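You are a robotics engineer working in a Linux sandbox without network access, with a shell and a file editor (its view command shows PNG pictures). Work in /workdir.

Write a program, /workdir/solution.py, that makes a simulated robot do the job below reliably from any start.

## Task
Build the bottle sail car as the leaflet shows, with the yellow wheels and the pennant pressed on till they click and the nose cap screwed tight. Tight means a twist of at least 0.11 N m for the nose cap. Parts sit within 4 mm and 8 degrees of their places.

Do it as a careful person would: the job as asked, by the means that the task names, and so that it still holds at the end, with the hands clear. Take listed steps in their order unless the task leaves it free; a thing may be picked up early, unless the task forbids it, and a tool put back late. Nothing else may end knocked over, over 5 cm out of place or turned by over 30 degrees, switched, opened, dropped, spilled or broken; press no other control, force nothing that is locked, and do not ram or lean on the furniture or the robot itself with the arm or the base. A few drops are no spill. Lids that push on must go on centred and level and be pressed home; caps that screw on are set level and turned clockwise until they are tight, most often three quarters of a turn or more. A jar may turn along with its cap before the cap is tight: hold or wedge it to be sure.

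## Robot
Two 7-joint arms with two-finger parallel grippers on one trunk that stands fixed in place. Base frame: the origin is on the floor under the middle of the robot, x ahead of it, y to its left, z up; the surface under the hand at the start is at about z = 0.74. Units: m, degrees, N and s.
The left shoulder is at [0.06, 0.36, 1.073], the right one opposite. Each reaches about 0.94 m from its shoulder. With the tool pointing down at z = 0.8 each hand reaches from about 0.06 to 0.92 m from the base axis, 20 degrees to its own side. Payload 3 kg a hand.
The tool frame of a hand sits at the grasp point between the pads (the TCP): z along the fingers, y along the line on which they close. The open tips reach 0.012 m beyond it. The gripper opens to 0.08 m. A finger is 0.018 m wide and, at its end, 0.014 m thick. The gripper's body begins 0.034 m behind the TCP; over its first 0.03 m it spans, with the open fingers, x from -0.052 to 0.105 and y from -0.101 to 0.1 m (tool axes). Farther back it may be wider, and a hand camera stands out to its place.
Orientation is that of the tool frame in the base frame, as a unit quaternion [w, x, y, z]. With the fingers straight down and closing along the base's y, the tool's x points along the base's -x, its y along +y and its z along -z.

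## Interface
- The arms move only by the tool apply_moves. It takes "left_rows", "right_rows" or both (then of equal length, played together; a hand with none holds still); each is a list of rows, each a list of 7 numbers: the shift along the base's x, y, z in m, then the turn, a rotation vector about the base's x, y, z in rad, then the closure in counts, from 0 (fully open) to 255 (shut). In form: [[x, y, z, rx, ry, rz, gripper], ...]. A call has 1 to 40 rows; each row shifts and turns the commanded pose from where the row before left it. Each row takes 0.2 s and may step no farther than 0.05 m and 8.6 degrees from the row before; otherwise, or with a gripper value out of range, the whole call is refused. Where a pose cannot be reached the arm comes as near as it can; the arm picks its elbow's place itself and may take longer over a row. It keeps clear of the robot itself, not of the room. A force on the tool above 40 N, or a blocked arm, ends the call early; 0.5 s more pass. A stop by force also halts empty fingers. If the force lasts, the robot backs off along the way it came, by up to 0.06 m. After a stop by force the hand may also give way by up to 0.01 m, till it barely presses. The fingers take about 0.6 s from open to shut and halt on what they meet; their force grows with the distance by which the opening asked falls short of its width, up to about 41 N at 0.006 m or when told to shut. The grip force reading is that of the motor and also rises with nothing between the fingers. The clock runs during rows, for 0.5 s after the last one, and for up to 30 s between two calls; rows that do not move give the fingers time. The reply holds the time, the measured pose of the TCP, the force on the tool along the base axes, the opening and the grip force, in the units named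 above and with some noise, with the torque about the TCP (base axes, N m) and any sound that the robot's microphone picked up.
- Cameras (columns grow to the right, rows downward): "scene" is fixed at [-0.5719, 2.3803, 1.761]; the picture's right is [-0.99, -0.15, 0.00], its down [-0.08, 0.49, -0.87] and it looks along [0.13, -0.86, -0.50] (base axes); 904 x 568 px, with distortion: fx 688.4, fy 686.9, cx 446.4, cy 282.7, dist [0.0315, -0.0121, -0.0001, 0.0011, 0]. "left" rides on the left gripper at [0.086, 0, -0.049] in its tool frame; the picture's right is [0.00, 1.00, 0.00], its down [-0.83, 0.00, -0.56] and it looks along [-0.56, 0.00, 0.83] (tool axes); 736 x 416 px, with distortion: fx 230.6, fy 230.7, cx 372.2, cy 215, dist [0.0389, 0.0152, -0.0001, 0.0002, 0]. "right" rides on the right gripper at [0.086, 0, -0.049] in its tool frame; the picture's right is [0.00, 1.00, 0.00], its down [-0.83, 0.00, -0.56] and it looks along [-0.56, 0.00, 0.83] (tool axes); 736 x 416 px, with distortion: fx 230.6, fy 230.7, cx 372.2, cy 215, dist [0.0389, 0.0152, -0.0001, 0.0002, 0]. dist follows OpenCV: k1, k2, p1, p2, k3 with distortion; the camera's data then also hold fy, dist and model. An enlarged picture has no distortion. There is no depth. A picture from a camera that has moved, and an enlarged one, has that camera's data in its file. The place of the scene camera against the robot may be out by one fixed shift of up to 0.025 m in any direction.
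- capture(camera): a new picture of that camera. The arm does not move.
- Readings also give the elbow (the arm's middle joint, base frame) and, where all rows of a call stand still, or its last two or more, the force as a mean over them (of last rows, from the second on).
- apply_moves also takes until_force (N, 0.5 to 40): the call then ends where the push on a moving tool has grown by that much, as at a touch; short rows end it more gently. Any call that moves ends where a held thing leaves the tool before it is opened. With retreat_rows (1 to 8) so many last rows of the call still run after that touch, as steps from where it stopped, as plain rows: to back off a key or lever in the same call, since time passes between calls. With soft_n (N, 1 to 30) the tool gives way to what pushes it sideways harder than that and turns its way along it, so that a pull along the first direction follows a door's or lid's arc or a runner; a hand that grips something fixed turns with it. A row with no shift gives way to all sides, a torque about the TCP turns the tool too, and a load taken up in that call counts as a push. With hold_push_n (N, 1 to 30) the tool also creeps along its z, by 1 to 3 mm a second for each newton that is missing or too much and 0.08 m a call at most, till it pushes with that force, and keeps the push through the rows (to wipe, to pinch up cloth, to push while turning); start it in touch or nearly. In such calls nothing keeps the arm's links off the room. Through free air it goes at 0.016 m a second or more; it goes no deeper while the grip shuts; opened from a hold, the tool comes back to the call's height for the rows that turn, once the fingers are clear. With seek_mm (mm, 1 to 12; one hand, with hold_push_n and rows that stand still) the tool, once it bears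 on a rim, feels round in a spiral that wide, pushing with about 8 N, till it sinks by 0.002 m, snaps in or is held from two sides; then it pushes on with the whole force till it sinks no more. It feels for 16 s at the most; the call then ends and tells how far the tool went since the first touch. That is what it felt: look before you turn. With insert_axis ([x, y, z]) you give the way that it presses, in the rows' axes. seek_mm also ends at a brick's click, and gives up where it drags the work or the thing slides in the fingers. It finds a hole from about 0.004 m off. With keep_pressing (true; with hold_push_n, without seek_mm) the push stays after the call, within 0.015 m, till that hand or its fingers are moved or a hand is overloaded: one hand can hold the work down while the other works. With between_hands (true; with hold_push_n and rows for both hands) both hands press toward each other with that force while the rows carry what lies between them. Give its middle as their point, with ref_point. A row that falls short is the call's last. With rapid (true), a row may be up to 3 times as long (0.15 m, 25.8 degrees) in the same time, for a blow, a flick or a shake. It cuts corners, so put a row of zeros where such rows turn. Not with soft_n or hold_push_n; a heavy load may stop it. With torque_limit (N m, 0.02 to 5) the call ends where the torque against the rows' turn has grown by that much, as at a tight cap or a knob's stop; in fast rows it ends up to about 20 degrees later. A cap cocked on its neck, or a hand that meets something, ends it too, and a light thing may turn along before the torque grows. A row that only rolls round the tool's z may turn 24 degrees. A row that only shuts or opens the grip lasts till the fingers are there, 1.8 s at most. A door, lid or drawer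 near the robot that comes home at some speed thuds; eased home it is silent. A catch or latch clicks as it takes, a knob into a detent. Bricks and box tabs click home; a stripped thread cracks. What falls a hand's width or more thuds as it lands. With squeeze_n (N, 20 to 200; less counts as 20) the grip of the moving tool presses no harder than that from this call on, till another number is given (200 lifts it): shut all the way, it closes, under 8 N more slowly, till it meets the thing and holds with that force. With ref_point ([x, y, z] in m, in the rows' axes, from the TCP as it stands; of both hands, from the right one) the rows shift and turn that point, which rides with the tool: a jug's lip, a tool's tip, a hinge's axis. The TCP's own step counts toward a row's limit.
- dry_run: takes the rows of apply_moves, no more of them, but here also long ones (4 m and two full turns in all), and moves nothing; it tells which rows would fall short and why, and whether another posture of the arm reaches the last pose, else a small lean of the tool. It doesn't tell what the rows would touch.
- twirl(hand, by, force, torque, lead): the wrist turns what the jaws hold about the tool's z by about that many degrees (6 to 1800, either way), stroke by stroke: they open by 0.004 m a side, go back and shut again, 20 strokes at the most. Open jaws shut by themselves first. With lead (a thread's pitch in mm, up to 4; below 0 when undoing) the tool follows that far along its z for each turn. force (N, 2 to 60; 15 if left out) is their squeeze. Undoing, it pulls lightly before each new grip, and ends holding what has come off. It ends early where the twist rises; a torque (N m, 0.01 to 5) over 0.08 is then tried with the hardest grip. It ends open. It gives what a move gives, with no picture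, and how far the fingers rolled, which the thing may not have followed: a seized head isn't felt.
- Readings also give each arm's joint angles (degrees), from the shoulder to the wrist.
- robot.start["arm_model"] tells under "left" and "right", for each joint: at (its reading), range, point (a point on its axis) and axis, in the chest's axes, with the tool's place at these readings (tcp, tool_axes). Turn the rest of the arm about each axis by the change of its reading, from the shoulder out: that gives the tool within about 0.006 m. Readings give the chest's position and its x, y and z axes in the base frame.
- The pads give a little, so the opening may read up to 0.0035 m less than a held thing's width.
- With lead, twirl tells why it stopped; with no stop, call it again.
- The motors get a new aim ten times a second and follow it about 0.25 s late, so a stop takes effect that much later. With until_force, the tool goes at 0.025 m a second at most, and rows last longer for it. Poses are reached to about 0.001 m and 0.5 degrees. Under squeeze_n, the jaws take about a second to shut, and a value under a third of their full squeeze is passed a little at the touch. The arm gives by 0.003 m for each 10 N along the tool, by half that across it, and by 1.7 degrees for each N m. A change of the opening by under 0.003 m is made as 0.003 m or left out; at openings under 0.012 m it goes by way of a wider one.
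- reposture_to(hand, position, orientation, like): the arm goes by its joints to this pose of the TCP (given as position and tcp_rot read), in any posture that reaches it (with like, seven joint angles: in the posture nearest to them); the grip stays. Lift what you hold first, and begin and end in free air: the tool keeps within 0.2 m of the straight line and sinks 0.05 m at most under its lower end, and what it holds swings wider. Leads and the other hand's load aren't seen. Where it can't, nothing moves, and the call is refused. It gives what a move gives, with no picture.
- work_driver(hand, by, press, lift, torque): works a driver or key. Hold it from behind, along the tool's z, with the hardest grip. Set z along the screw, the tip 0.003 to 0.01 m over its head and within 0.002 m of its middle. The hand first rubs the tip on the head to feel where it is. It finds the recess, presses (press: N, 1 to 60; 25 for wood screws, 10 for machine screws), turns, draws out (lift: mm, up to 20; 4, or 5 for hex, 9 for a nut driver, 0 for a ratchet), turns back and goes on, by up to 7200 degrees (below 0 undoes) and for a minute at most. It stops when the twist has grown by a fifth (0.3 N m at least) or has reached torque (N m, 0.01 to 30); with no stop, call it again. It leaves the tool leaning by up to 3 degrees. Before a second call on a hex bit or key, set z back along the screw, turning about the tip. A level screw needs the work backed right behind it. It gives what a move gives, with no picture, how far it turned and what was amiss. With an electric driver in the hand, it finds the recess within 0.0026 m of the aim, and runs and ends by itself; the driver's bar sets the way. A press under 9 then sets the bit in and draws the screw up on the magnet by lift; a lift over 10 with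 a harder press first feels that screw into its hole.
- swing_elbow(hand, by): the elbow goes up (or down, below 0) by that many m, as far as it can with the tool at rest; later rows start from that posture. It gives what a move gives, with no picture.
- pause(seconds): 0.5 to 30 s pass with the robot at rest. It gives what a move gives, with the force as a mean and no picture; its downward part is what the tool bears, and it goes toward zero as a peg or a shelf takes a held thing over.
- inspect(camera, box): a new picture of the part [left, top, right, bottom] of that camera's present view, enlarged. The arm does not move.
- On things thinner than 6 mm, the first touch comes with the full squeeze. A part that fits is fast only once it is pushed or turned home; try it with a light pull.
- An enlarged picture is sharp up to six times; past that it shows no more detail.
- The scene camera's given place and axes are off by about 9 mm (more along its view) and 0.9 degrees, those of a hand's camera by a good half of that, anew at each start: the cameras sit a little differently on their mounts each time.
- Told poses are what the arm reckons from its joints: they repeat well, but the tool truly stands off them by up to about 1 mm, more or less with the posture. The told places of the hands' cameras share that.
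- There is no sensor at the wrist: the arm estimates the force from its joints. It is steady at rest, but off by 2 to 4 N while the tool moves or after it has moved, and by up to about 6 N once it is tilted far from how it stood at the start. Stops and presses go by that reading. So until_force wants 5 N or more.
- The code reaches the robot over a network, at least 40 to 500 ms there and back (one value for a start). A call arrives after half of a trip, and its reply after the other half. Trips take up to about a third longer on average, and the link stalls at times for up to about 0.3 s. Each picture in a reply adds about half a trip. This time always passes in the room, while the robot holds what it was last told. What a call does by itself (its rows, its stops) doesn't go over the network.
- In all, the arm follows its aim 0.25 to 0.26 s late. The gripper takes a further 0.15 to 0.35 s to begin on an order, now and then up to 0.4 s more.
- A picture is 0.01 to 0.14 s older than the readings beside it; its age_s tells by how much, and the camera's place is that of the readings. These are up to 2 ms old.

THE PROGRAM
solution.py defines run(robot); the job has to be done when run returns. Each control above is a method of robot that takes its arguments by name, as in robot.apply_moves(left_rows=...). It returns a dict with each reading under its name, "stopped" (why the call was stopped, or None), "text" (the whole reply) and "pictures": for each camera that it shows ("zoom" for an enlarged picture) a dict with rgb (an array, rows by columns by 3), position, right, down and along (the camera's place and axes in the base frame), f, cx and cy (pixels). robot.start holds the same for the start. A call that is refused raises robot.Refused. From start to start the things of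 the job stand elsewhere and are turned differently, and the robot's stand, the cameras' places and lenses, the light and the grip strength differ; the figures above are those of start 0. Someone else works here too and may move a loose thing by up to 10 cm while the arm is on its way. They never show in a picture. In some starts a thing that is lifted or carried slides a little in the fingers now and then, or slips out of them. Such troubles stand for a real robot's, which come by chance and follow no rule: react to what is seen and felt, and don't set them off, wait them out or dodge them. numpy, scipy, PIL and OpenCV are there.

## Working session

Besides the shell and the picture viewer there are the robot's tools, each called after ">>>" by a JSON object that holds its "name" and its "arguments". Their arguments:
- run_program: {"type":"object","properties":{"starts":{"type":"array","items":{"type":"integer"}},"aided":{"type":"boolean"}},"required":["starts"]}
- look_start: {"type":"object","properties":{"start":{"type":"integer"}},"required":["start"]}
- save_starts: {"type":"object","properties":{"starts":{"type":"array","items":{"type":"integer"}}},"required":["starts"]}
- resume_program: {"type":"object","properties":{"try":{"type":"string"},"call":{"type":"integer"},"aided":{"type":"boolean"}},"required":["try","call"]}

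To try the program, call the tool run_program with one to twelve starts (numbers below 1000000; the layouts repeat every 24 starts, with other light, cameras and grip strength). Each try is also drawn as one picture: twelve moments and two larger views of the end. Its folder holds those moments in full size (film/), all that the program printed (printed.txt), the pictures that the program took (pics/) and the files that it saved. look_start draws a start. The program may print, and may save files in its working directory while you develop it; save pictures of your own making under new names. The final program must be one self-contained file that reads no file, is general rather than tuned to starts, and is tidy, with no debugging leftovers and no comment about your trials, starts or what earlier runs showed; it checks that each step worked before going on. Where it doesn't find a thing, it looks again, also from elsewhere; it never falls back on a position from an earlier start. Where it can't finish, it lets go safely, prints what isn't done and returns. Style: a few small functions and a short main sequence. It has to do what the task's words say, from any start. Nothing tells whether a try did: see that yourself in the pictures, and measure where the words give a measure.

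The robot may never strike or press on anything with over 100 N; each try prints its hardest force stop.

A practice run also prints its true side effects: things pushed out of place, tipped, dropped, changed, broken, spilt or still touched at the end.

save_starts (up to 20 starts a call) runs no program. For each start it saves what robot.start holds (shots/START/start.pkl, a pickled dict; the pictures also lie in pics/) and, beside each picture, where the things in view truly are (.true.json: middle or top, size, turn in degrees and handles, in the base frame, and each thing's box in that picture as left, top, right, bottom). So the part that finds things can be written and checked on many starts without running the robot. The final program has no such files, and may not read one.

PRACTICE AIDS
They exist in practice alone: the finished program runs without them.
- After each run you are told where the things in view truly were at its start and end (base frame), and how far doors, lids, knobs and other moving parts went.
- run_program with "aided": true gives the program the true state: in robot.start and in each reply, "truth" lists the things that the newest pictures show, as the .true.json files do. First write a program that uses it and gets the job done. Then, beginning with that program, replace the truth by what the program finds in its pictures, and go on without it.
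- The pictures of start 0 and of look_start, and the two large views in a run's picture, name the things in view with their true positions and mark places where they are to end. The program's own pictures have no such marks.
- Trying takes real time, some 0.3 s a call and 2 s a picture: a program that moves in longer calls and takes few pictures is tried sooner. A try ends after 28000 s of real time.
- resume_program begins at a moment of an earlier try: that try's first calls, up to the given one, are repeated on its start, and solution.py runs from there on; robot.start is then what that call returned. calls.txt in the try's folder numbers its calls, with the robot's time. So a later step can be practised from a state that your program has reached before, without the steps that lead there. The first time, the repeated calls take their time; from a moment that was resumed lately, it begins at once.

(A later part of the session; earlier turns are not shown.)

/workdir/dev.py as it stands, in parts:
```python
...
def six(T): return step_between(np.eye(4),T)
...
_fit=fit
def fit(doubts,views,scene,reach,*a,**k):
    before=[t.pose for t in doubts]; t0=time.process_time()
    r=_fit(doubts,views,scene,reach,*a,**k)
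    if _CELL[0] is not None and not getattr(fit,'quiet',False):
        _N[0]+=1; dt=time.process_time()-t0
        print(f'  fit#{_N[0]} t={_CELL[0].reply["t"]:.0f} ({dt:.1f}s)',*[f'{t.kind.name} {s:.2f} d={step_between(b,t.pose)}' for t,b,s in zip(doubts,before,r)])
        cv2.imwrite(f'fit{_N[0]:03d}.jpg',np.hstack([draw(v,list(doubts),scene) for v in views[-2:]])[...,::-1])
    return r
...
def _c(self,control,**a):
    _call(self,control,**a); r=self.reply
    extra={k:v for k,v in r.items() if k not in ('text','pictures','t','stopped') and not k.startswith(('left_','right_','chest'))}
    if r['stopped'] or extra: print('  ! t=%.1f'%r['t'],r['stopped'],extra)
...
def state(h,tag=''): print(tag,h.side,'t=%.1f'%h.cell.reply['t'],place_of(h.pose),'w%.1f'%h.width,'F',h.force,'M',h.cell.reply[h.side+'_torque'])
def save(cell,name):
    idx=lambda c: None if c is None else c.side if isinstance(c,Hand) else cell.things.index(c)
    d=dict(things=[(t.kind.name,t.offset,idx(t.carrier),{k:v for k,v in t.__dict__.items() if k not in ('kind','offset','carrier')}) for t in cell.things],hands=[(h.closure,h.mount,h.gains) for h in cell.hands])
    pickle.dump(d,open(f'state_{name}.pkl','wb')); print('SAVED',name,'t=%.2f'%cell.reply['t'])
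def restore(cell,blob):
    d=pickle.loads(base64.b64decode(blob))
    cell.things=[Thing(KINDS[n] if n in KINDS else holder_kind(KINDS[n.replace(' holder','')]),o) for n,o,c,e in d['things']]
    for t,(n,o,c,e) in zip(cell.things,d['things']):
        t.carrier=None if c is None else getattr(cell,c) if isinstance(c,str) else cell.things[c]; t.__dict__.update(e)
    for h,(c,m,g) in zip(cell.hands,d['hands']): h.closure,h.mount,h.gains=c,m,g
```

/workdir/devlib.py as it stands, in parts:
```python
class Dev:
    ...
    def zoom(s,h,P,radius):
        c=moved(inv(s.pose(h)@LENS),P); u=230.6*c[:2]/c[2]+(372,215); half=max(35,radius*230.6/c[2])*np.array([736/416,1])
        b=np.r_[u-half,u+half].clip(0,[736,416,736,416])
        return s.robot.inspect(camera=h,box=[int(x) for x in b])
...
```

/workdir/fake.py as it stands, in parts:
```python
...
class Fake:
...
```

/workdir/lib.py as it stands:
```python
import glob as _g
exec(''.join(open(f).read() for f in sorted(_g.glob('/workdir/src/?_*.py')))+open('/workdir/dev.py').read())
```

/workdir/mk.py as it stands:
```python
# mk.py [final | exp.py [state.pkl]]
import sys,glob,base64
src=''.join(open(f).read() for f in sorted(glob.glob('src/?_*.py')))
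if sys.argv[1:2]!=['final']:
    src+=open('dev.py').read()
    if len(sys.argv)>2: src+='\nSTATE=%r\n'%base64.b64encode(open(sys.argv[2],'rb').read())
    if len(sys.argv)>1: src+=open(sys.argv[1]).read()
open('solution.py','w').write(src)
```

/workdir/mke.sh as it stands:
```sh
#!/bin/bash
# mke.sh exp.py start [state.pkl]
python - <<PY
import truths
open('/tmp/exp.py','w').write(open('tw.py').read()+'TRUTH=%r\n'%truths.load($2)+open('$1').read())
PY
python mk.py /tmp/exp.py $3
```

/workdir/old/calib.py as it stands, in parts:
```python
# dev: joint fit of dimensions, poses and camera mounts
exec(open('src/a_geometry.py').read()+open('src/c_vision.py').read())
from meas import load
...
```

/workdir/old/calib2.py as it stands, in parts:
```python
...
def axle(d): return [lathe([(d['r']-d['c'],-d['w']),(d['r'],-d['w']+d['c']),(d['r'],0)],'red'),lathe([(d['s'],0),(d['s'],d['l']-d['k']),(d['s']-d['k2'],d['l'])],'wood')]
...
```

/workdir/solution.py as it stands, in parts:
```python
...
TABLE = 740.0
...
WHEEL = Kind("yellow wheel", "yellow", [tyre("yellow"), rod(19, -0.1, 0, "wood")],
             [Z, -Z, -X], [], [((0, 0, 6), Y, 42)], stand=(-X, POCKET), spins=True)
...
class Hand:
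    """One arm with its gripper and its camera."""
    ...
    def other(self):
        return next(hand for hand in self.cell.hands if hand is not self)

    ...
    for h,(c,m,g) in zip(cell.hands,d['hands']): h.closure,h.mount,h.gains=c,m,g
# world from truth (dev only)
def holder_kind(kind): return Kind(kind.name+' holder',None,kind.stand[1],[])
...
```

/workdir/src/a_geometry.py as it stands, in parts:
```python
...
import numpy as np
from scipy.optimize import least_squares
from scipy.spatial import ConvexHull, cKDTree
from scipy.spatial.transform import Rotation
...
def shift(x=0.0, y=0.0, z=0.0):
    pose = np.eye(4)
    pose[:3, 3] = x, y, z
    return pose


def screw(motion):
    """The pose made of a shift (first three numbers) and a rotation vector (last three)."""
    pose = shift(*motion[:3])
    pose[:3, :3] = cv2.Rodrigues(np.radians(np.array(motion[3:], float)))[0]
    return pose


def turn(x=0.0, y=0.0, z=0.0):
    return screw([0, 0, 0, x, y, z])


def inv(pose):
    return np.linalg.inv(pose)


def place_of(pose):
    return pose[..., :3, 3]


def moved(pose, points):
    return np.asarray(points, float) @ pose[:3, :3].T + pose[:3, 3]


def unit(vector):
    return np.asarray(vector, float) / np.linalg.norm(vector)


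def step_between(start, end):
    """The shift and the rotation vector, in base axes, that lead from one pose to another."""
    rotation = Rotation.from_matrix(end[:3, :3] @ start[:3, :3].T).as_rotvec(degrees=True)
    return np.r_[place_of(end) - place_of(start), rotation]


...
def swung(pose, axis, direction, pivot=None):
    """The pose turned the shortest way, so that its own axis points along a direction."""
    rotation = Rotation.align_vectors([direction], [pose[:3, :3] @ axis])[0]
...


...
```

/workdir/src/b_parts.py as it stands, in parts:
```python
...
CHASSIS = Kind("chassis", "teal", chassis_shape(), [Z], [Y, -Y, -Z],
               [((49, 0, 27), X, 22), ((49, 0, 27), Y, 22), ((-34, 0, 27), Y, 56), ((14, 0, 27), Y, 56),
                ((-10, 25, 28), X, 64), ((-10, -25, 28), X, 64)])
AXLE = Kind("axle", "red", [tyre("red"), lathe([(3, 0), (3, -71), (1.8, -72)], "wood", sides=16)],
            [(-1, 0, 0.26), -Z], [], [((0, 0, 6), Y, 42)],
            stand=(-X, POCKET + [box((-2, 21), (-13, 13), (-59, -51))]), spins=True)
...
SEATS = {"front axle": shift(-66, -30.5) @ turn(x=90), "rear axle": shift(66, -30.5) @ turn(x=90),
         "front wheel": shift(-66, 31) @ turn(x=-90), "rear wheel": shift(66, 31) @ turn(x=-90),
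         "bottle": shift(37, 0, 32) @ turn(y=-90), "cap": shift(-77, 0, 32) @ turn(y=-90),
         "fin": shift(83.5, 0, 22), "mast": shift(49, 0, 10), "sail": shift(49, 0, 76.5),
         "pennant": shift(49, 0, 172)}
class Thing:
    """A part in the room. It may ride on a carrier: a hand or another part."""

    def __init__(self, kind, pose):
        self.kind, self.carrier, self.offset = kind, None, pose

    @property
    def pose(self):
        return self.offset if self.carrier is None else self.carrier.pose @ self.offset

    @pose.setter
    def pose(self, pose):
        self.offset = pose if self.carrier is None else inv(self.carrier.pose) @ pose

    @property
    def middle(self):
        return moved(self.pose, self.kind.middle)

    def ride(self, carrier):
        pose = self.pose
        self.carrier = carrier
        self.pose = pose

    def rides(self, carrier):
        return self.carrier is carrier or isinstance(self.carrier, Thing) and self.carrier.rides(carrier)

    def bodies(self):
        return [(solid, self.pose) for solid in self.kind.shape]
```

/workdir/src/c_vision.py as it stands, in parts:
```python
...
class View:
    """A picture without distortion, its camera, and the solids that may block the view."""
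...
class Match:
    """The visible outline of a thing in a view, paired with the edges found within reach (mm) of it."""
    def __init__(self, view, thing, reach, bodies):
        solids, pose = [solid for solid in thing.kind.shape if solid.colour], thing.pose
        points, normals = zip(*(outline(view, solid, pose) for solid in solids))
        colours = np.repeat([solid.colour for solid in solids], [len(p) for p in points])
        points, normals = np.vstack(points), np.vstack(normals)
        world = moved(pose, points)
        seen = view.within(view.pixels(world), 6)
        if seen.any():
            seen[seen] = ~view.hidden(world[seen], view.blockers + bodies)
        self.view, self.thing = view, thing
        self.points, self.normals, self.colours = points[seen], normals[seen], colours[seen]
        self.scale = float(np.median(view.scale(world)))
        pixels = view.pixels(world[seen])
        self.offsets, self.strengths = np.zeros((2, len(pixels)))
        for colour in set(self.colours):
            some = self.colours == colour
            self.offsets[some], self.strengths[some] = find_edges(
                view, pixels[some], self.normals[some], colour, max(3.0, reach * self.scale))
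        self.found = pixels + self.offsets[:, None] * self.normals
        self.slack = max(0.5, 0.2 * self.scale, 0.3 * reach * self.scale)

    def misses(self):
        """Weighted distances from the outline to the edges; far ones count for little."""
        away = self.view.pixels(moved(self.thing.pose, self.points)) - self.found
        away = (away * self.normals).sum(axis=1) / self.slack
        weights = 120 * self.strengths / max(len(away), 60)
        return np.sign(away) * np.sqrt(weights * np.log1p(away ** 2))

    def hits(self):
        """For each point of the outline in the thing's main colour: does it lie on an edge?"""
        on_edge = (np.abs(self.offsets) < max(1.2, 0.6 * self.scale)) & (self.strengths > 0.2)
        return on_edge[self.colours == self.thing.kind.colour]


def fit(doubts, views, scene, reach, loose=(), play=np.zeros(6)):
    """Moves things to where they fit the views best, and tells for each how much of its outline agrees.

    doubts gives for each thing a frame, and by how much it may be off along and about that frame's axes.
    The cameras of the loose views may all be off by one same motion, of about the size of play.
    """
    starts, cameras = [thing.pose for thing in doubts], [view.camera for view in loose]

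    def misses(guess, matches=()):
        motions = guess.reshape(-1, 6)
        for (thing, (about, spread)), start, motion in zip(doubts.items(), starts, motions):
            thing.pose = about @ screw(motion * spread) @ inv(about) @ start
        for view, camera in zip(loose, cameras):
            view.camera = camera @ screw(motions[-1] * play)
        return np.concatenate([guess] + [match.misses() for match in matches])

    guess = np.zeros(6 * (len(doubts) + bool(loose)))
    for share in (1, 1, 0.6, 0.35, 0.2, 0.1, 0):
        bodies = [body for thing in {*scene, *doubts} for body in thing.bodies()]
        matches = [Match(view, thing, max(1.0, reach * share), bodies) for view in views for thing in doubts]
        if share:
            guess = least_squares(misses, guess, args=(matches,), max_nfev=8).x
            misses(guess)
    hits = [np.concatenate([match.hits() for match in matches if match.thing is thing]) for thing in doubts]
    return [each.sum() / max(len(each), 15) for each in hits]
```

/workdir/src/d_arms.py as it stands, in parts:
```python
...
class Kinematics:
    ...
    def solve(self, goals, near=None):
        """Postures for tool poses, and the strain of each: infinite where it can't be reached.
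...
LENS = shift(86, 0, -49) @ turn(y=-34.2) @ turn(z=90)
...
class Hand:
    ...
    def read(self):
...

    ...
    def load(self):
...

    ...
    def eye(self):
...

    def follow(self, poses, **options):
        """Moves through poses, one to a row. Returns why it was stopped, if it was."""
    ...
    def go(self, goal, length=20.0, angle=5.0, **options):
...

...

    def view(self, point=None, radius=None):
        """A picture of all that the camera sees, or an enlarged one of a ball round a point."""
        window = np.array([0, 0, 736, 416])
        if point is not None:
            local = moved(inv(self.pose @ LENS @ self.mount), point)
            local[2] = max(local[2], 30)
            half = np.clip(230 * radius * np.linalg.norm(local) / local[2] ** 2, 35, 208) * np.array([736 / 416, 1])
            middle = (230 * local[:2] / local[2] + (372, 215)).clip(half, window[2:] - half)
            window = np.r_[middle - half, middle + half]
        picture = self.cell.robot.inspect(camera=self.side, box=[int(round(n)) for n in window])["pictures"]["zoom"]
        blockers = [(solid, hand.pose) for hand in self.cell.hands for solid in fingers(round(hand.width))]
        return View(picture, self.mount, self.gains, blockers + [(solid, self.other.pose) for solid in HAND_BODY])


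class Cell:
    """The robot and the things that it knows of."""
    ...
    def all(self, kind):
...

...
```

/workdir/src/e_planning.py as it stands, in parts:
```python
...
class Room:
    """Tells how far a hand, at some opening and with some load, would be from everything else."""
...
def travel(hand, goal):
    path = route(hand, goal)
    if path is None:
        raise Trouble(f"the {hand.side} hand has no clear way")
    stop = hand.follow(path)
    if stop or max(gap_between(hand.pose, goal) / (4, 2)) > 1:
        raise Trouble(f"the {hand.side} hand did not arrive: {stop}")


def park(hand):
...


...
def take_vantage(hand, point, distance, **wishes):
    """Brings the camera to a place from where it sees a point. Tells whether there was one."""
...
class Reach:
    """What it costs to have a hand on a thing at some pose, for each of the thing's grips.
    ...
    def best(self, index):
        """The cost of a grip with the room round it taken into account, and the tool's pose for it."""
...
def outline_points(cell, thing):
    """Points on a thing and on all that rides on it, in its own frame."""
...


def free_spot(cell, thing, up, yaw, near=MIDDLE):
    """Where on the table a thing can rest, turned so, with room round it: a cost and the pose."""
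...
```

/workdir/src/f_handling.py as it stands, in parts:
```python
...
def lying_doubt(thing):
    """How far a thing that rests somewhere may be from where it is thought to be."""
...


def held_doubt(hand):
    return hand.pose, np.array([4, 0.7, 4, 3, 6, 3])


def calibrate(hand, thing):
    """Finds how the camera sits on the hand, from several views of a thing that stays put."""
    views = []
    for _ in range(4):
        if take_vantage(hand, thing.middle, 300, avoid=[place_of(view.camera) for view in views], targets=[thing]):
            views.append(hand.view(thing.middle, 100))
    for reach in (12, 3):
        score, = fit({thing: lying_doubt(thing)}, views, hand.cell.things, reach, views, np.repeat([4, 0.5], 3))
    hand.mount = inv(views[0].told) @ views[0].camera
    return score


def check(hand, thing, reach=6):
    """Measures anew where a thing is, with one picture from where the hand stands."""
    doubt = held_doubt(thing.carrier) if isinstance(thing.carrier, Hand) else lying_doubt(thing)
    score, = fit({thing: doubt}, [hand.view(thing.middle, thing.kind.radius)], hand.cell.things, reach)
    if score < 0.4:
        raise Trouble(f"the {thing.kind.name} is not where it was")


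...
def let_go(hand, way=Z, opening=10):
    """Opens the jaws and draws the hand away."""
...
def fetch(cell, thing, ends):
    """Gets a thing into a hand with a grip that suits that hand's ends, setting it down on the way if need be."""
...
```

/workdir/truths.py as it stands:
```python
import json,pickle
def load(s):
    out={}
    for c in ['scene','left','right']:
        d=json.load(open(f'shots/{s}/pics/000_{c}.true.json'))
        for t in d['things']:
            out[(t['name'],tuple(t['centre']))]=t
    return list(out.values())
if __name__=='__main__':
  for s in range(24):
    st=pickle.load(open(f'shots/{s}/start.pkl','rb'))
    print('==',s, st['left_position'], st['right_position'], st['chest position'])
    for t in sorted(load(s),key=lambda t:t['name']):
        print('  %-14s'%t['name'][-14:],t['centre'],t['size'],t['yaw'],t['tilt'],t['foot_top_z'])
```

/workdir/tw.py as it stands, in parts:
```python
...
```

View /tmp/m.png

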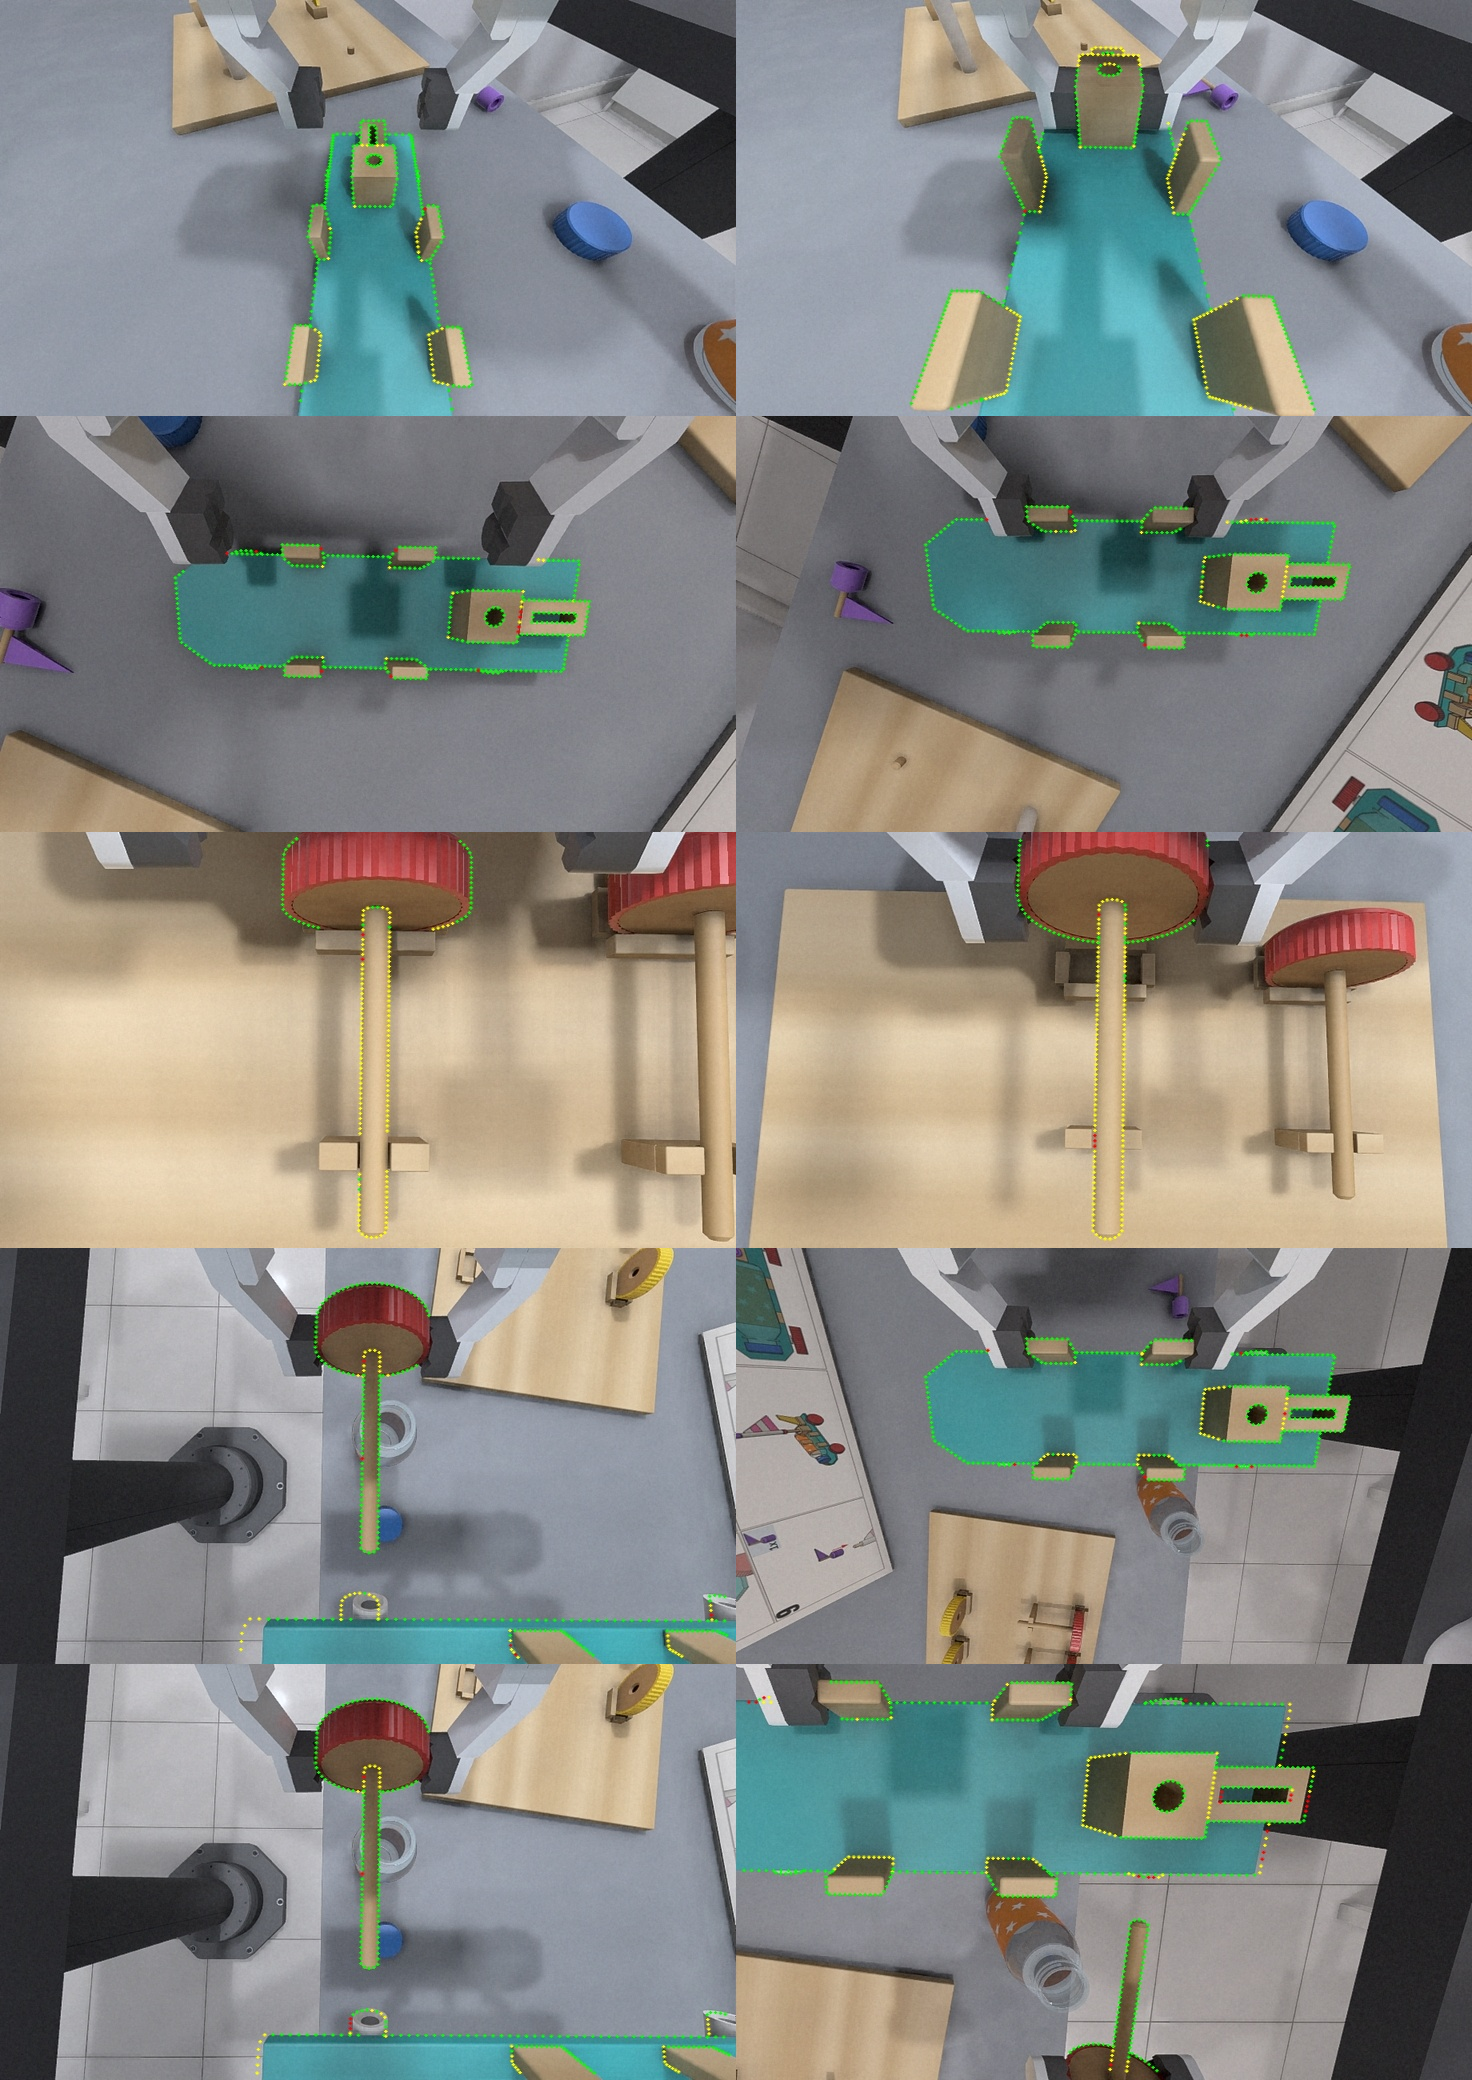

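```bash
cd /workdir && python - <<'EOF'
s=open('src/c_vision.py').read()
a=s.index('    def misses(self):'); b=s.index('    def hits(self):')
s=s[:a]+'''    def misses(self):
        """How far the outline now lies from the edges, in units of the slack."""
        away = self.view.pixels(moved(self.thing.pose, self.points)) - self.found
        return (away * self.normals).sum(axis=1) / self.slack

'''+s[b:]
s=s.replace('''        self.slack = max(0.5, 0.2 * self.scale, 0.3 * reach * self.scale)
''','''        self.slack = max(0.5, 0.2 * self.scale, 0.3 * reach * self.scale)
        self.weights = 120 * self.strengths / max(len(pixels), 60)
''')
a=s.index('    def misses(guess, matches=()):'); b=s.index('    hits = [')
s=s[:a]+'''    def misses(guess, matches):
        motions = guess.reshape(-1, 6)
        for (thing, (about, spread)), start, motion in zip(doubts.items(), starts, motions):
            thing.pose = about @ screw(motion * spread) @ inv(about) @ start
        for view, camera in zip(loose, cameras):
            view.camera = camera @ screw(motions[-1] * play)
        return np.concatenate([match.misses() for match in matches])

    guess = np.zeros(6 * (len(doubts) + bool(loose)))
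    for share in (1, 1, 0.6, 0.35, 0.2, 0.1, 0):
        bodies = [body for thing in {*scene, *doubts} for body in thing.bodies()]
        matches = [Match(view, thing, max(1.0, reach * share), bodies) for view in views for thing in doubts]
        if share:
            now = misses(guess, matches)
            slopes = np.array([misses(guess + nudge, matches) - now for nudge in 0.01 * np.eye(len(guess))]).T / 0.01
            guess = guess + robust_step(now, slopes, np.concatenate([match.weights for match in matches]), guess)
            misses(guess, matches)
'''+s[b:]
s=s.replace('''def fit(doubts''','''def robust_step(misses, slopes, weights, guess):
    """The change of a guess that cuts the misses most; far ones count for little and the guess is kept small."""
    step = np.zeros_like(guess)
    for softness in np.geomspace(9, 1, 15):
        trust = slopes.T * weights / (1 + (misses + slopes @ step) ** 2 / softness)
        step = -np.linalg.solve(trust @ slopes + np.eye(len(guess)), trust @ misses + guess)
    return step


def fit(doubts''')
open('src/c_vision.py','w').write(s)
a=open('src/a_geometry.py').read().replace('from scipy.optimize import least_squares\n','')
open('src/a_geometry.py','w').write(a)
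s=open('src/d_arms.py').read()
a=s.index('    def view(self'); b=s.index('        blockers = [')
s=s[:a]+'''    def view(self, points=None, margin=12):
        """A picture of all that the camera sees, or an enlarged one of some points with a margin round them."""
        size = np.array([736, 416])
        window = np.r_[0, 0, size]
        if points is not None:
            local = moved(inv(self.pose @ LENS @ self.mount), np.atleast_2d(points))
            local = np.vstack([local + margin * step for step in (X, -X, Y, -Y)])
            flat = local[:, :2] / local[:, 2:].clip(min=10)
            pixels = (230 * flat * (1 + 0.04 * (flat ** 2).sum(axis=1, keepdims=True)) + size / 2).clip(0, size)
            half = size / 2 * max(1 / 6, *np.ptp(pixels, axis=0) / size)
            middle = ((pixels.min(axis=0) + pixels.max(axis=0)) / 2).clip(half, size - half)
            window = np.r_[middle - half, middle + half]
        picture = self.cell.robot.inspect(camera=self.side, box=[int(round(n)) for n in window])["pictures"]["zoom"]
'''+s[b:]
open('src/d_arms.py','w').write(s)
p=open('src/b_parts.py').read()
p=p.replace('''    def ride(self''','''    @property
    def corners(self):
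        return moved(self.pose, self.kind.corners)

    def ride(self''')
open('src/b_parts.py','w').write(p)
f=open('src/f_handling.py').read()
f=f.replace('hand.view(thing.middle, 100)','hand.view(thing.corners)').replace('hand.view(thing.middle, thing.kind.radius)','hand.view(thing.corners)')
open('src/f_handling.py','w').write(f)
d=open('dev.py').read().replace("('left_','right_','chest')","('left','right','chest')")
open('dev.py','w').write(d)
EOF
ls runs/008_start1/pics/*zoom.png | tr '\n' ' '; cat runs/008_start1/pics/0*5_zoom.json | head -5; cat > t4.py <<'EOF'
exec(open('lib.py').read())
from meas import load
import glob
def cal(files,tag):
    vs=[View(load(f)) for f in files]; car=Thing(CHASSIS,shift(685,2,746.2)@turn(z=-112)); t=time.time()
    for reach in (12,3): sc=fit({car:lying_doubt(car)},vs,[],reach,vs,np.repeat([4,.5],3))
    m=inv(vs[0].told)@vs[0].camera
    print(tag,np.array2string(six(m),precision=2),'at TCP',six(LENS@m@inv(LENS))[:3],six(car.pose),sc,round(time.time()-t,1))
    if 'v' in tag:
      for v in vs:
        c=Thing(CHASSIS,car.pose); fit({c:(c.pose,np.array([5,5,5,2,2,2]))},[v],[],2); print('     ',np.array2string(step_between(car.pose,c.pose),precision=2),place_of(v.camera)-car.middle)
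A=sorted(glob.glob('runs/008_start1/pics/*zoom.png')); B=sorted(glob.glob('runs/007_start1/pics/*zoom.png'))
cal(A[:4],'L8'); cal(A[:4]+A[8:9],'L8+near v'); cal(B[1:6],'L7'); cal(A[:4]+A[8:9]+B[1:6],'L all v'); cal(A[4:8],'R8'); cal(B[7:12],'R7'); cal(A[4:8]+B[7:12],'R all v')
EOF
python t4.py
```

```text
runs/008_start1/pics/004_zoom.png runs/008_start1/pics/007_zoom.png runs/008_start1/pics/010_zoom.png runs/008_start1/pics/013_zoom.png runs/008_start1/pics/017_zoom.png runs/008_start1/pics/021_zoom.png runs/008_start1/pics/024_zoom.png runs/008_start1/pics/027_zoom.png runs/008_start1/pics/033_zoom.png runs/008_start1/pics/039_zoom.png runs/008_start1/pics/042_zoom.png runs/008_start1/pics/048_zoom.png runs/008_start1/pics/054_zoom.png runs/008_start1/pics/060_zoom.png runs/008_start1/pics/064_zoom.png runs/008_start1/pics/068_zoom.png runs/008_start1/pics/073_zoom.png runs/008_start1/pics/078_zoom.png runs/008_start1/pics/079_zoom.png L8 [ 0.15  1.29 -3.16 -0.27  0.17 -1.17] at TCP [ 0.5  1.3 -3.7] [ 684.8    0.7  748.3   -0.    -0.3 -111.1] [np.float64(0.9213286713286714)] 0.6
L8+near v [ 3.22  2.89 -3.64  0.03 -0.21 -0.36] at TCP [-0.3  3.2 -4.6] [ 684.8    0.8  748.4    0.    -0.2 -111.9] [np.float64(0.921092564491654)] 0.9
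      [-0.19 -0.11  0.04  0.11  0.38 -0.11] [-197.8   75.5  214.9]
      [-0.02 -0.04 -0.33 -0.   -0.37 -0.04] [134.  224.1 152.3]
      [-0.28 -0.18 -0.59 -0.18 -0.3   0.05] [115.7 -44.9 274.6]
      [-0.44  0.05  0.38  0.12  0.37 -0.08] [-245.8  -86.1  152.2]
      [ 0.06  0.16 -0.06  0.16 -0.07  0.  ] [ 16.9  32.5 109.9]
L7 [ 3.07  2.13 -3.73 -0.09 -0.25 -0.39] at TCP [ 0.3  3.  -4.4] [ 684.8    0.8  748.    -0.     0.2 -111.8] [np.float64(0.8984263233190272)] 1.0
L all v [ 3.49  2.54 -3.32  0.   -0.3  -0.48] at TCP [-0.2  3.4 -4.2] [ 684.8    0.8  748.    -0.1    0.  -111.8] [np.float64(0.914033798677443)] 2.2
      [-0.22 -0.15  0.11 -0.1   0.22 -0.14] [-198.    75.9  214.8]
      [-0.11 -0.09 -0.25 -0.03 -0.39 -0.1 ] [134.2 224.  152.2]
      [-0.19 -0.2  -0.5  -0.14 -0.48  0.07] [115.9 -45.2 274.6]
      [-0.39  0.04  0.46 -0.07  0.11 -0.13] [-246.   -85.8  152.1]
      [ 0.05  0.18 -0.1   0.11 -0.1  -0.03] [ 17.1  32.5 109.9]
      [ 0.02  0.02 -0.23  0.07  0.12  0.01] [-48.2  25.9 318.2]
      [-0.06  0.15  0.06 -0.    0.25 -0.21] [-221.6  108.7  209. ]
      [ 0.    0.03 -0.21  0.2  -0.07 -0.04] [ 51.2 177.8 266.1]
      [-0.   -0.23 -0.4  -0.2   0.04 -0.05] [ -80.3 -109.1  292.7]
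      [ 0.13 -0.12 -0.82  0.3   0.01  0.1 ] [-85.7   4.2 311.6]
R8 [ 2.49 -1.43 -4.48 -0.03  0.03 -0.46] at TCP [ 3.7  2.9 -2.9] [ 686.1    1.1  747.6    0.1   -0.2 -111.5] [np.float64(0.934010152284264)] 0.9
R7 [ 2.93 -2.05 -4.19 -0.08 -0.1   0.08] at TCP [ 4.   2.7 -2.4] [ 686.     1.1  747.1    0.1    0.  -112. ] [np.float64(0.9092071611253197)] 1.1
R all v [ 2.73 -1.67 -4.2  -0.02  0.02 -0.3 ] at TCP [ 3.7  3.  -2.6] [ 686.1    1.1  747.1    0.1   -0.1 -111.6] [np.float64(0.9249271137026239)] 1.8
      [-0.39  0.06  0.39  0.1   0.17  0.04] [-167.6 -137.9  214.9]
      [ 0.03 -0.04 -0.36 -0.31 -0.18  0.06] [ 162.  -142.1  215.5]
      [-0.35 -0.01  0.52  0.05  0.02 -0.03] [-106.6  188.2  215.8]
      [-1.09  0.    0.78  0.12  0.23 -0.03] [-250.   -88.5  152.1]
      [ 0.02 -0.17 -0.2   0.18  0.18  0.  ] [-55.4 -22.1 318.3]
      [-0.66 -0.01  0.68  0.06  0.24  0.01] [-227.7 -101.9  206.3]
      [-0.08 -0.37 -0.05 -0.27 -0.16  0.09] [  44.5 -181.8  262.7]
      [-0.12  0.11  0.29  0.13  0.08  0.03] [-78.3 116.1 292.4]
      [ 0.04  0.15 -0.22 -0.12  0.21 -0.06] [-81.1  -8.6 312.2]cat: 'runs/008_start1/pics/0*5_zoom.json': No such file or directory
```

```bash
cd /workdir && tail -3 runs/008_start1/calls.txt; cat >> src/f_handling.py <<'EOF'


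def doubt(thing):
    return held_doubt(thing.carrier) if isinstance(thing.carrier, Hand) else lying_doubt(thing)


def seated_pose(part, seat):
    """The pose of a part in its seat, with no needless spin."""
    if not part.kind.spins:
        return seat
    pose = swung(part.pose, Z, seat[:3, 2])
    return shift(*place_of(seat) - place_of(pose)) @ pose
EOF
sed -i 's/np.array(\[4, 0.7, 4, 3, 6, 3\])/np.array([4, 1.5, 4, 3, 6, 3])/' src/f_handling.py
cat > e5.py <<'EOF'
def run(robot):
    cell=Cell(robot); restore(cell,STATE); L,R=cell.hands; cell.edge=np.array([1,0,490.])
    L.mount=screw([3.3,2.6,-3.5,0,-.27,-.42]); R.mount=screw([2.73,-1.67,-4.2,0,0,-.3])
    car=cell.all(CHASSIS)[0]; axle=cell.all(AXLE)[1]
    print(list(robot.inspect(camera='left',box=[0,0,736,416]).keys()))
    def tool(out):
        seat=car.pose@SEATS['rear axle']; return shift(*seat[:3,2]*out)@seated_pose(axle,seat)@inv(axle.offset)
    def rel(): print('   rel tip',np.array2string(moved(inv(car.pose)@axle.pose,[0,0,-72]),precision=2),'dir',np.degrees((inv(car.pose)@axle.pose)[[0,2],2]))
    def look():
        pts=np.r_[axle.corners,moved(car.pose,[[100,-28,10],[10,-28,36],[100,28,10]])]
        vs=[L.view(pts),R.view(pts)]
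        p=(axle.pose,car.pose)
        fit({axle:doubt(axle),car:doubt(car)},vs[:1],cell.things,4); rel(); axle.pose,car.pose=p
        fit({axle:doubt(axle),car:doubt(car)},vs,cell.things,4,vs[1:],np.repeat([1.5,.2],3)); rel()
    check(R,car); check(L,axle)
    L.go(tool(80),5); look()
    L.go(tool(75),2); look()
    for out in (71,68,65,55,40,20,5,1):
        T=tool(out); L.go(T,1 if out>60 else 3,until_force=7); print(out,'err',np.array2string(step_between(T,L.pose),precision=2),L.force,R.force)
        if cell.reply['stopped']: break
    else:
        T=tool(-5); L.go(T,1,until_force=12); print('err',np.array2string(step_between(T,L.pose),precision=2),L.force,R.force)
        P=L.pose; L.follow([P]*3); print('still',step_between(P,L.pose),L.force,R.force)
        P=L.pose; L.go(shift(y=6)@P,1); print('pull',step_between(P,L.pose),L.force,R.force)
        L.go(tool(0),1); print('back',step_between(tool(0),L.pose),L.force,R.force)
        look()
        let_go(L,unit([0,1,1])); axle.ride(car)
    save(cell,'in')
EOF
./mke.sh e5.py 1 runs/008_start1/state_hover.pkl
```

```text
69 182.8 s apply_moves
70 183.9 s apply_moves
71 184.9 s apply_moves
```

>>> {"name": "resume_program", "arguments": {"try": "008_start1", "call": 71}}

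```text
start 1: the program ran to its end; ended at 221 s after 25 calls; force stops 0; side effects: car chassis is still touched; picture: runs/009_start1/film.png
truly, at the start (base frame, m): car chassis middle [0.685, 0.002, 0.762], turned -112.0 degrees; wheel axle middle [0.688, 0.356, 0.77], turned -98.0 degrees; wheel axle middle [0.677, 0.282, 0.77], turned -98.0 degrees; body bottle middle [0.547, 0.1, 0.802], turned -83.0 degrees; sail mast middle [0.752, -0.371, 0.837], turned -87.0 degrees; striped sail middle [0.733, -0.253, 0.794], turned -87.0 degrees; tail fin middle [0.623, -0.356, 0.774], turned -87.0 degrees; cap wheel middle [0.81, 0.34, 0.77], turned -98.0 degrees; cap wheel middle [0.799, 0.266, 0.77], turned -98.0 degrees; nose cap middle [0.555, 0.021, 0.746], turned 124.0 degrees; mast pennant middle [0.543, -0.118, 0.745], turned 3.0 degrees; sail car first parts board middle [0.73, 0.274, 0.756], turned -98.0 degrees; sail car second parts board middle [0.675, -0.295, 0.757], turned -87.0 degrees; leaflet middle [1.009, 0.022, 0.873], turned -84.0 degrees
truly, at the end (base frame, m): car chassis middle [0.601, 0.0, 0.914], turned -180.0 degrees; wheel axle middle [0.688, 0.356, 0.77], turned -98.0 degrees; wheel axle middle [0.535, 0.0, 0.899], turned -180.0 degrees; body bottle middle [0.547, 0.1, 0.802], turned -83.0 degrees; sail mast middle [0.752, -0.371, 0.837], turned -87.0 degrees; striped sail middle [0.733, -0.253, 0.794], turned -87.0 degrees; tail fin middle [0.623, -0.356, 0.774], turned -87.0 degrees; cap wheel middle [0.81, 0.34, 0.77], turned -98.0 degrees; cap wheel middle [0.799, 0.266, 0.77], turned -98.0 degrees; nose cap middle [0.555, 0.021, 0.746], turned 124.0 degrees; mast pennant middle [0.543, -0.118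, 0.745], turned 3.0 degrees; sail car second parts board middle [0.675, -0.295, 0.757], turned -87.0 degrees; sail car first parts board middle [0.73, 0.274, 0.756], turned -98.0 degrees; leaflet middle [1.009, 0.022, 0.873], turned -84.0 degrees
['stopped', 'text', '1.04 times; it has an f, cx and cy of its own', 'pictures']
  fit#1 t=185 (0.2s) chassis 0.97 d=[-2.4  0.1 -0.4  0.  -0.7 -0.7]
  fit#2 t=185 (0.1s) axle 0.99 d=[-1.8 -0.1  0.8  0.2  0.5 -1.2]
  fit#3 t=188 (0.2s) axle 0.90 d=[ 0.   0.5 -0.5  0.   1.   0.1] chassis 1.00 d=[-0.5 -0.3  1.9 -0.1 -0.9  0.4]
   rel tip [ 64.81 -39.68  -1.01] dir [-0.3  0.2]
  fit#4 t=188 (0.4s) axle 0.93 d=[ 0.   0.4 -0.4 -0.1  0.6  0.1] chassis 0.98 d=[-0.5 -0.7  1.1  0.1 -0.  -0. ]
   rel tip [ 65.06 -39.51  -0.96] dir [ 0.1 -0.1]
  fit#5 t=192 (0.2s) axle 0.80 d=[-0.4  0.2 -0.1  0.1  0.7 -0.1] chassis 0.98 d=[-0.2 -0.1  0.  -0.5 -0.2  0.1]
   rel tip [ 66.29 -34.05   0.11] dir [0.  0.6]
  fit#6 t=192 (0.3s) axle 0.92 d=[-0.4  0.2 -0.   0.  -0.2 -0.1] chassis 0.98 d=[-0.2 -0.1 -0.2 -0.   0.  -0. ]
   rel tip [ 66.4  -33.78  -0.13] dir [0.1 0. ]
71 err [-0.1  -0.01 -0.31  0.02  0.06 -0.34] [-0.9 -0.7 -1. ] [-4.4 -1.3 -3.6]
68 err [-0.08  0.39  0.06  0.12  0.02  0.07] [-1.1  2.1 -2.6] [-4.4 -2.3 -3. ]
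65 err [ 0.28 -0.33 -0.18  0.1  -0.02 -0.22] [-1.2 -0.2 -0.2] [-3.6 -2.1 -2.8]
55 err [-0.19 -0.12  0.29  0.2   0.02  0.04] [-0.6  0.   0.1] [-2.6 -1.5 -2.4]
40 err [ 0.42  0.06 -0.22 -0.08  0.06 -0.2 ] [-1.4  1.5 -2.1] [-2.  -2.2 -2.2]
20 err [-0.1   0.26 -0.08 -0.06 -0.06  0.08] [-1.   0.2 -2.7] [-1.6 -1.4 -1.2]
5 err [ 0.13 -0.26  0.05 -0.08  0.08  0.26] [-1.2  1.2 -3.3] [-3.7 -1.4  0.1]
1 err [-0.18  0.34 -0.21  0.1   0.    0.19] [-1.6  1.2 -2.2] [-2.1 -2.1 -1.1]
err [0.43 1.84 0.06 0.17 0.04 0.01] [-2.4  6.3 -3.7] [-1.5 -7.2 -0.9]
still [0. 0. 0. 0. 0. 0.] [-2.5  6.4 -3.5] [-1.6 -7.1 -0.9]
pull [-0.4  3.9  0.2  0.  -0.  -0.2] [-2.6 -0.7 -3.4] [-2.  -2.8 -1. ]
back [-0.1  0.2  0.1 -0.3 -0.  -0.2] [-1.7  0.4 -3.4] [-2.  -3.6  0. ]
  fit#7 t=215 (0.2s) axle 0.98 d=[ 0.2 -0.1  0.2  1.   1.4  0.1] chassis 0.97 d=[-0.2  0.5 -0.2  0.3  0.3 -0.1]
   rel tip [65.87 41.99 -0.48] dir [-0.   0.4]
  fit#8 t=215 (0.5s) axle 0.97 d=[ 0.2 -0.1  0.1  0.9  1.9  0.1] chassis 0.95 d=[-0.2  0.5 -0.   0.5  0.2 -0.1]
   rel tip [65.9  42.01 -0.28] dir [-0.1  0.1]
SAVED in t=220.70
```

```bash
cd /workdir
python - <<'EOF'
s=open('src/e_planning.py').read()
s=s.replace("    stop = hand.follow(path)\n","    stop = hand.follow(path + [goal] * 2)\n")
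open('src/e_planning.py','w').write(s)
EOF
cat >> src/f_handling.py <<'EOF'


def roll_path(cell, car, pose):
    """The poses through which the car tips over its red wheels' edges into a pose, close above the table."""
    points, path = outline_points(cell, car), []
    for roll in range(90, -1, -5):
        step = pose @ shift(0, -43, -21) @ turn(x=-roll) @ shift(0, 43, 21)
        path.append(shift(z=TABLE + 2 - moved(step, points)[:, 2].min()) @ step)
    return path


def tip_over(hand, car):
    """Lays the car on its red wheels; the table keeps the loose axles from sliding out."""
    cell, plans = hand.cell, []
    room = Room(hand, 80, hand.load)
    bare = Room(hand, 80)
    for yaw in range(0, 360, 15):
        cost, pose = free_spot(cell, car, Y, yaw)
        tools = np.array(roll_path(cell, car, pose)) @ inv(car.offset)
        postures, strains = hand.arm.solve(tools[::3])
        if cost + strains.max() < np.inf and min(map(bare.at, tools[::3], postures)) > 5:
            plans.append((cost + strains.max(), yaw, tools))
    print([(round(c, 2), y) for c, y, t in plans])
    tools = min(plans, key=lambda plan: plan[0])[2]
    travel(hand, shift(z=40) @ tools[0])
    hand.go(tools[0], 10)
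    state(hand, "low")
    hand.follow(list(tools[1:]) + [tools[-1]], until_force=12)
    state(hand, "rolled")
    hand.go(shift(z=-4) @ tools[-1], 1, until_force=6)
    state(hand, "down")
    let_go(hand, -hand.pose[:3, 2], 16)
    check(hand, car)
EOF
cat > e6.py <<'EOF'
def run(robot):
    cell=Cell(robot); restore(cell,STATE); L,R=cell.hands; cell.edge=np.array([1,0,490.])
    car=cell.all(CHASSIS)[0]; axle=cell.all(AXLE)[0]
    seat=car.pose@SEATS['front axle']
    b=Reach(L,axle,seat,10,seat[:3,2],False)
    b.least[[g.tool[2,0]>0 for g in b.grips]]=np.inf
    h,i=fetch(cell,axle,{L:[b]})
    travel(L,shift(*seat[:3,2]*82)@b.best(i)[1])
    def tool(out):
        seat=car.pose@SEATS['front axle']; return shift(*seat[:3,2]*out)@seated_pose(axle,seat)@inv(axle.offset)
    def rel(): print('   rel tip',np.array2string(moved(inv(car.pose)@axle.pose,[0,0,-72]),precision=2),'dir',np.degrees((inv(car.pose)@axle.pose)[[0,2],2]))
    def look():
        pts=np.r_[axle.corners,moved(car.pose,[[-100,-28,10],[-10,-28,36],[-100,28,10]])]
        vs=[L.view(pts),R.view(pts)]
        fit({axle:doubt(axle),car:doubt(car)},vs,cell.things,4,vs[1:],np.repeat([1.5,.2],3)); rel()
    look(); L.go(tool(75),2); look()
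    for out in (65,3,-2):
        T=tool(out); L.go(T,4 if out==3 else 1,until_force=7); print(out,'err',np.array2string(step_between(T,L.pose),precision=2),L.force,R.force)
    L.go(tool(0)); let_go(L,unit([0,1,1])); axle.ride(car); park(L)
    save(cell,'axles')
    tip_over(R,car); print(six(car.pose)); park(R); save(cell,'tipped')
    wheel=cell.all(WHEEL)[1]; seat=car.pose@SEATS['rear wheel']
    ends={h:[Reach(h,wheel,seat,10)] for h in cell.hands}
    h,i=fetch(cell,wheel,ends); T=ends[h][0].best(i)[1]; print(T)
    travel(h,shift(z=22)@T)
    mouth=place_of(seat)+10*Z
    print(take_vantage(h.other,mouth,260,avoid=[h.eye],elevations=(15,25,35),targets=[car,wheel,*cell.all(AXLE)]))
    pts=np.r_[wheel.corners,moved(car.pose,[[100,-28,10],[10,-28,36],[100,28,10]])]
    vs=[h.view(pts),h.other.view(pts)]
    fit({wheel:doubt(wheel),car:doubt(car)},vs,cell.things,4,vs[1:],np.repeat([1.5,.2],3)); print(six(inv(car.pose)@wheel.pose))
    save(cell,'wheel')
EOF
./mke.sh e6.py 1 runs/009_start1/state_in.pkl; tail -2 runs/009_start1/calls.txt
cat > t2.py <<'EOF'
exec(open('fake.py').read())
src=open('solution.py').read(); exec(src[src.index('\nSTATE=') if '\nSTATE=' in src else src.index('# world from truth'):])
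import sys
r=Fake(1); _c0=Cell.__init__
def ci(s,robot): _c0(s,robot); robot.cell=s
Cell.__init__=ci
Hand.view=lambda s,*a: type('V',(),dict(camera=s.pose@LENS,told=s.pose@LENS))
fit=lambda d,*a,**k:[1]*len(d)
save=lambda *a:0
_rs=restore
def restore(cell,b):
    _rs(cell,b); d=pickle.loads(base64.b64decode(b))
    if 'reply' in d:
        r.r=cell.reply=d['reply']
        for h in cell.hands: h.read()
_sj=Hand.set_jaws
def sj(s,w,**k):
    if w==0: s.expect=42
    _sj(s,w,**k)
Hand.set_jaws=sj
t=time.time(); run(r); print(time.time()-t)
EOF
python - <<'EOF'
d=open('/workdir/dev.py').read()
d=d.replace("hands=[(h.closure","reply={k:v for k,v in cell.reply.items() if k not in('pictures','text','arm_model')},hands=[(h.closure")
open('/workdir/dev.py','w').write(d)
EOF
```

```text
95 219.0 s apply_moves
96 220.7 s apply_moves
```

```bash
cd /workdir && ./mke.sh e6.py 1 runs/009_start1/state_in.pkl
```

```text
(no output)
```

>>> {"name": "resume_program", "arguments": {"try": "009_start1", "call": 96}}

```text
start 1: the program crashed; ended at 277 s after 23 calls; force stops 0; side effects: car chassis is still touched; picture: runs/010_start1/film.png
truly, at the start (base frame, m): car chassis middle [0.685, 0.002, 0.762], turned -112.0 degrees; wheel axle middle [0.688, 0.356, 0.77], turned -98.0 degrees; wheel axle middle [0.677, 0.282, 0.77], turned -98.0 degrees; body bottle middle [0.547, 0.1, 0.802], turned -83.0 degrees; sail mast middle [0.752, -0.371, 0.837], turned -87.0 degrees; striped sail middle [0.733, -0.253, 0.794], turned -87.0 degrees; tail fin middle [0.623, -0.356, 0.774], turned -87.0 degrees; cap wheel middle [0.81, 0.34, 0.77], turned -98.0 degrees; cap wheel middle [0.799, 0.266, 0.77], turned -98.0 degrees; nose cap middle [0.555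, 0.021, 0.746], turned 124.0 degrees; mast pennant middle [0.543, -0.118, 0.745], turned 3.0 degrees; sail car first parts board middle [0.73, 0.274, 0.756], turned -98.0 degrees; sail car second parts board middle [0.675, -0.295, 0.757], turned -87.0 degrees; leaflet middle [1.009, 0.022, 0.873], turned -84.0 degrees
truly, at the end (base frame, m): car chassis middle [0.601, 0.0, 0.915], turned -180.0 degrees; wheel axle middle [0.667, 0.002, 0.899], turned -180.0 degrees; wheel axle middle [0.535, 0.001, 0.9], turned 180.0 degrees; body bottle middle [0.547, 0.1, 0.802], turned -83.0 degrees; striped sail middle [0.733, -0.253, 0.794], turned -87.0 degrees; tail fin middle [0.623, -0.356, 0.774], turned -87.0 degrees; cap wheel middle [0.81, 0.34, 0.77], turned -98.0 degrees; cap wheel middle [0.799, 0.266, 0.77], turned -98.0 degrees; nose cap middle [0.555, 0.021, 0.746], turned 124.0 degrees; mast pennant middle [0.543, -0.118, 0.745], turned 3.0 degrees; sail car second parts board middle [0.675, -0.295, 0.757], turned -87.0 degrees; sail car first parts board middle [0.73, 0.274, 0.756], turned -98.0 degrees; leaflet middle [1.009, 0.022, 0.873], turned -84.0 degrees
direct 1.1673735024492635 left
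  fit#1 t=234 (0.1s) axle 0.95 d=[ 0.2 -1.1  0.9  0.3  0.4 -0.3]
shut left t=240.0 [652.9 359.5 770.5] w41.0 F [-0.5 -2.3  1.2] M [0.17, 0.06, 0.17]
  fit#2 t=242 (0.1s) axle 0.90 d=[-0.4 -1.3  0.2  1.  -0.4  0.8]
  fit#3 t=254 (0.3s) axle 0.88 d=[ 1.  -0.6 -0.6  0.1  0.3 -0.2] chassis 0.98 d=[-0.5 -0.2 -0.   0.5  0.1  0.2]
   rel tip [-67.64 -39.87   0.54] dir [ 0.2 -1. ]
  fit#4 t=257 (0.4s) axle 0.87 d=[-0.3  0.3  0.2  0.1  0.2 -0.1] chassis 0.97 d=[ 0.2  0.2  0.2 -0.1  0.1 -0. ]
   rel tip [-66.6  -33.7    0.45] dir [0.2 0.1]
65 err [-0.62  0.49 -0.84  0.08 -0.    0.24] [ 0.1 -1.  -0.5] [-4.3 -1.1 -2.7]
3 err [-0.47 -0.21 -0.4   0.18 -0.03 -0.17] [ 1.3 -1.7 -0.6] [-4.  -0.6 -2.5]
-2 err [ 0.44  0.69 -0.35 -0.18  0.   -0.17] [ 0.2  1.8 -4.1] [-5.  -3.4 -2.1]
SAVED axles t=277.20
[]
Traceback (most recent call last):
  File "solution.py", line 1089, in run
    tip_over(R,car); print(six(car.pose)); park(R); save(cell,'tipped')
    ~~~~~~~~^^^^^^^
  File "solution.py", line 991, in tip_over
    tools = min(plans, key=lambda plan: plan[0])[2]
            ~~~^^^^^^^^^^^^^^^^^^^^^^^^^^^^^^^^^
ValueError: min() iterable argument is empty
```

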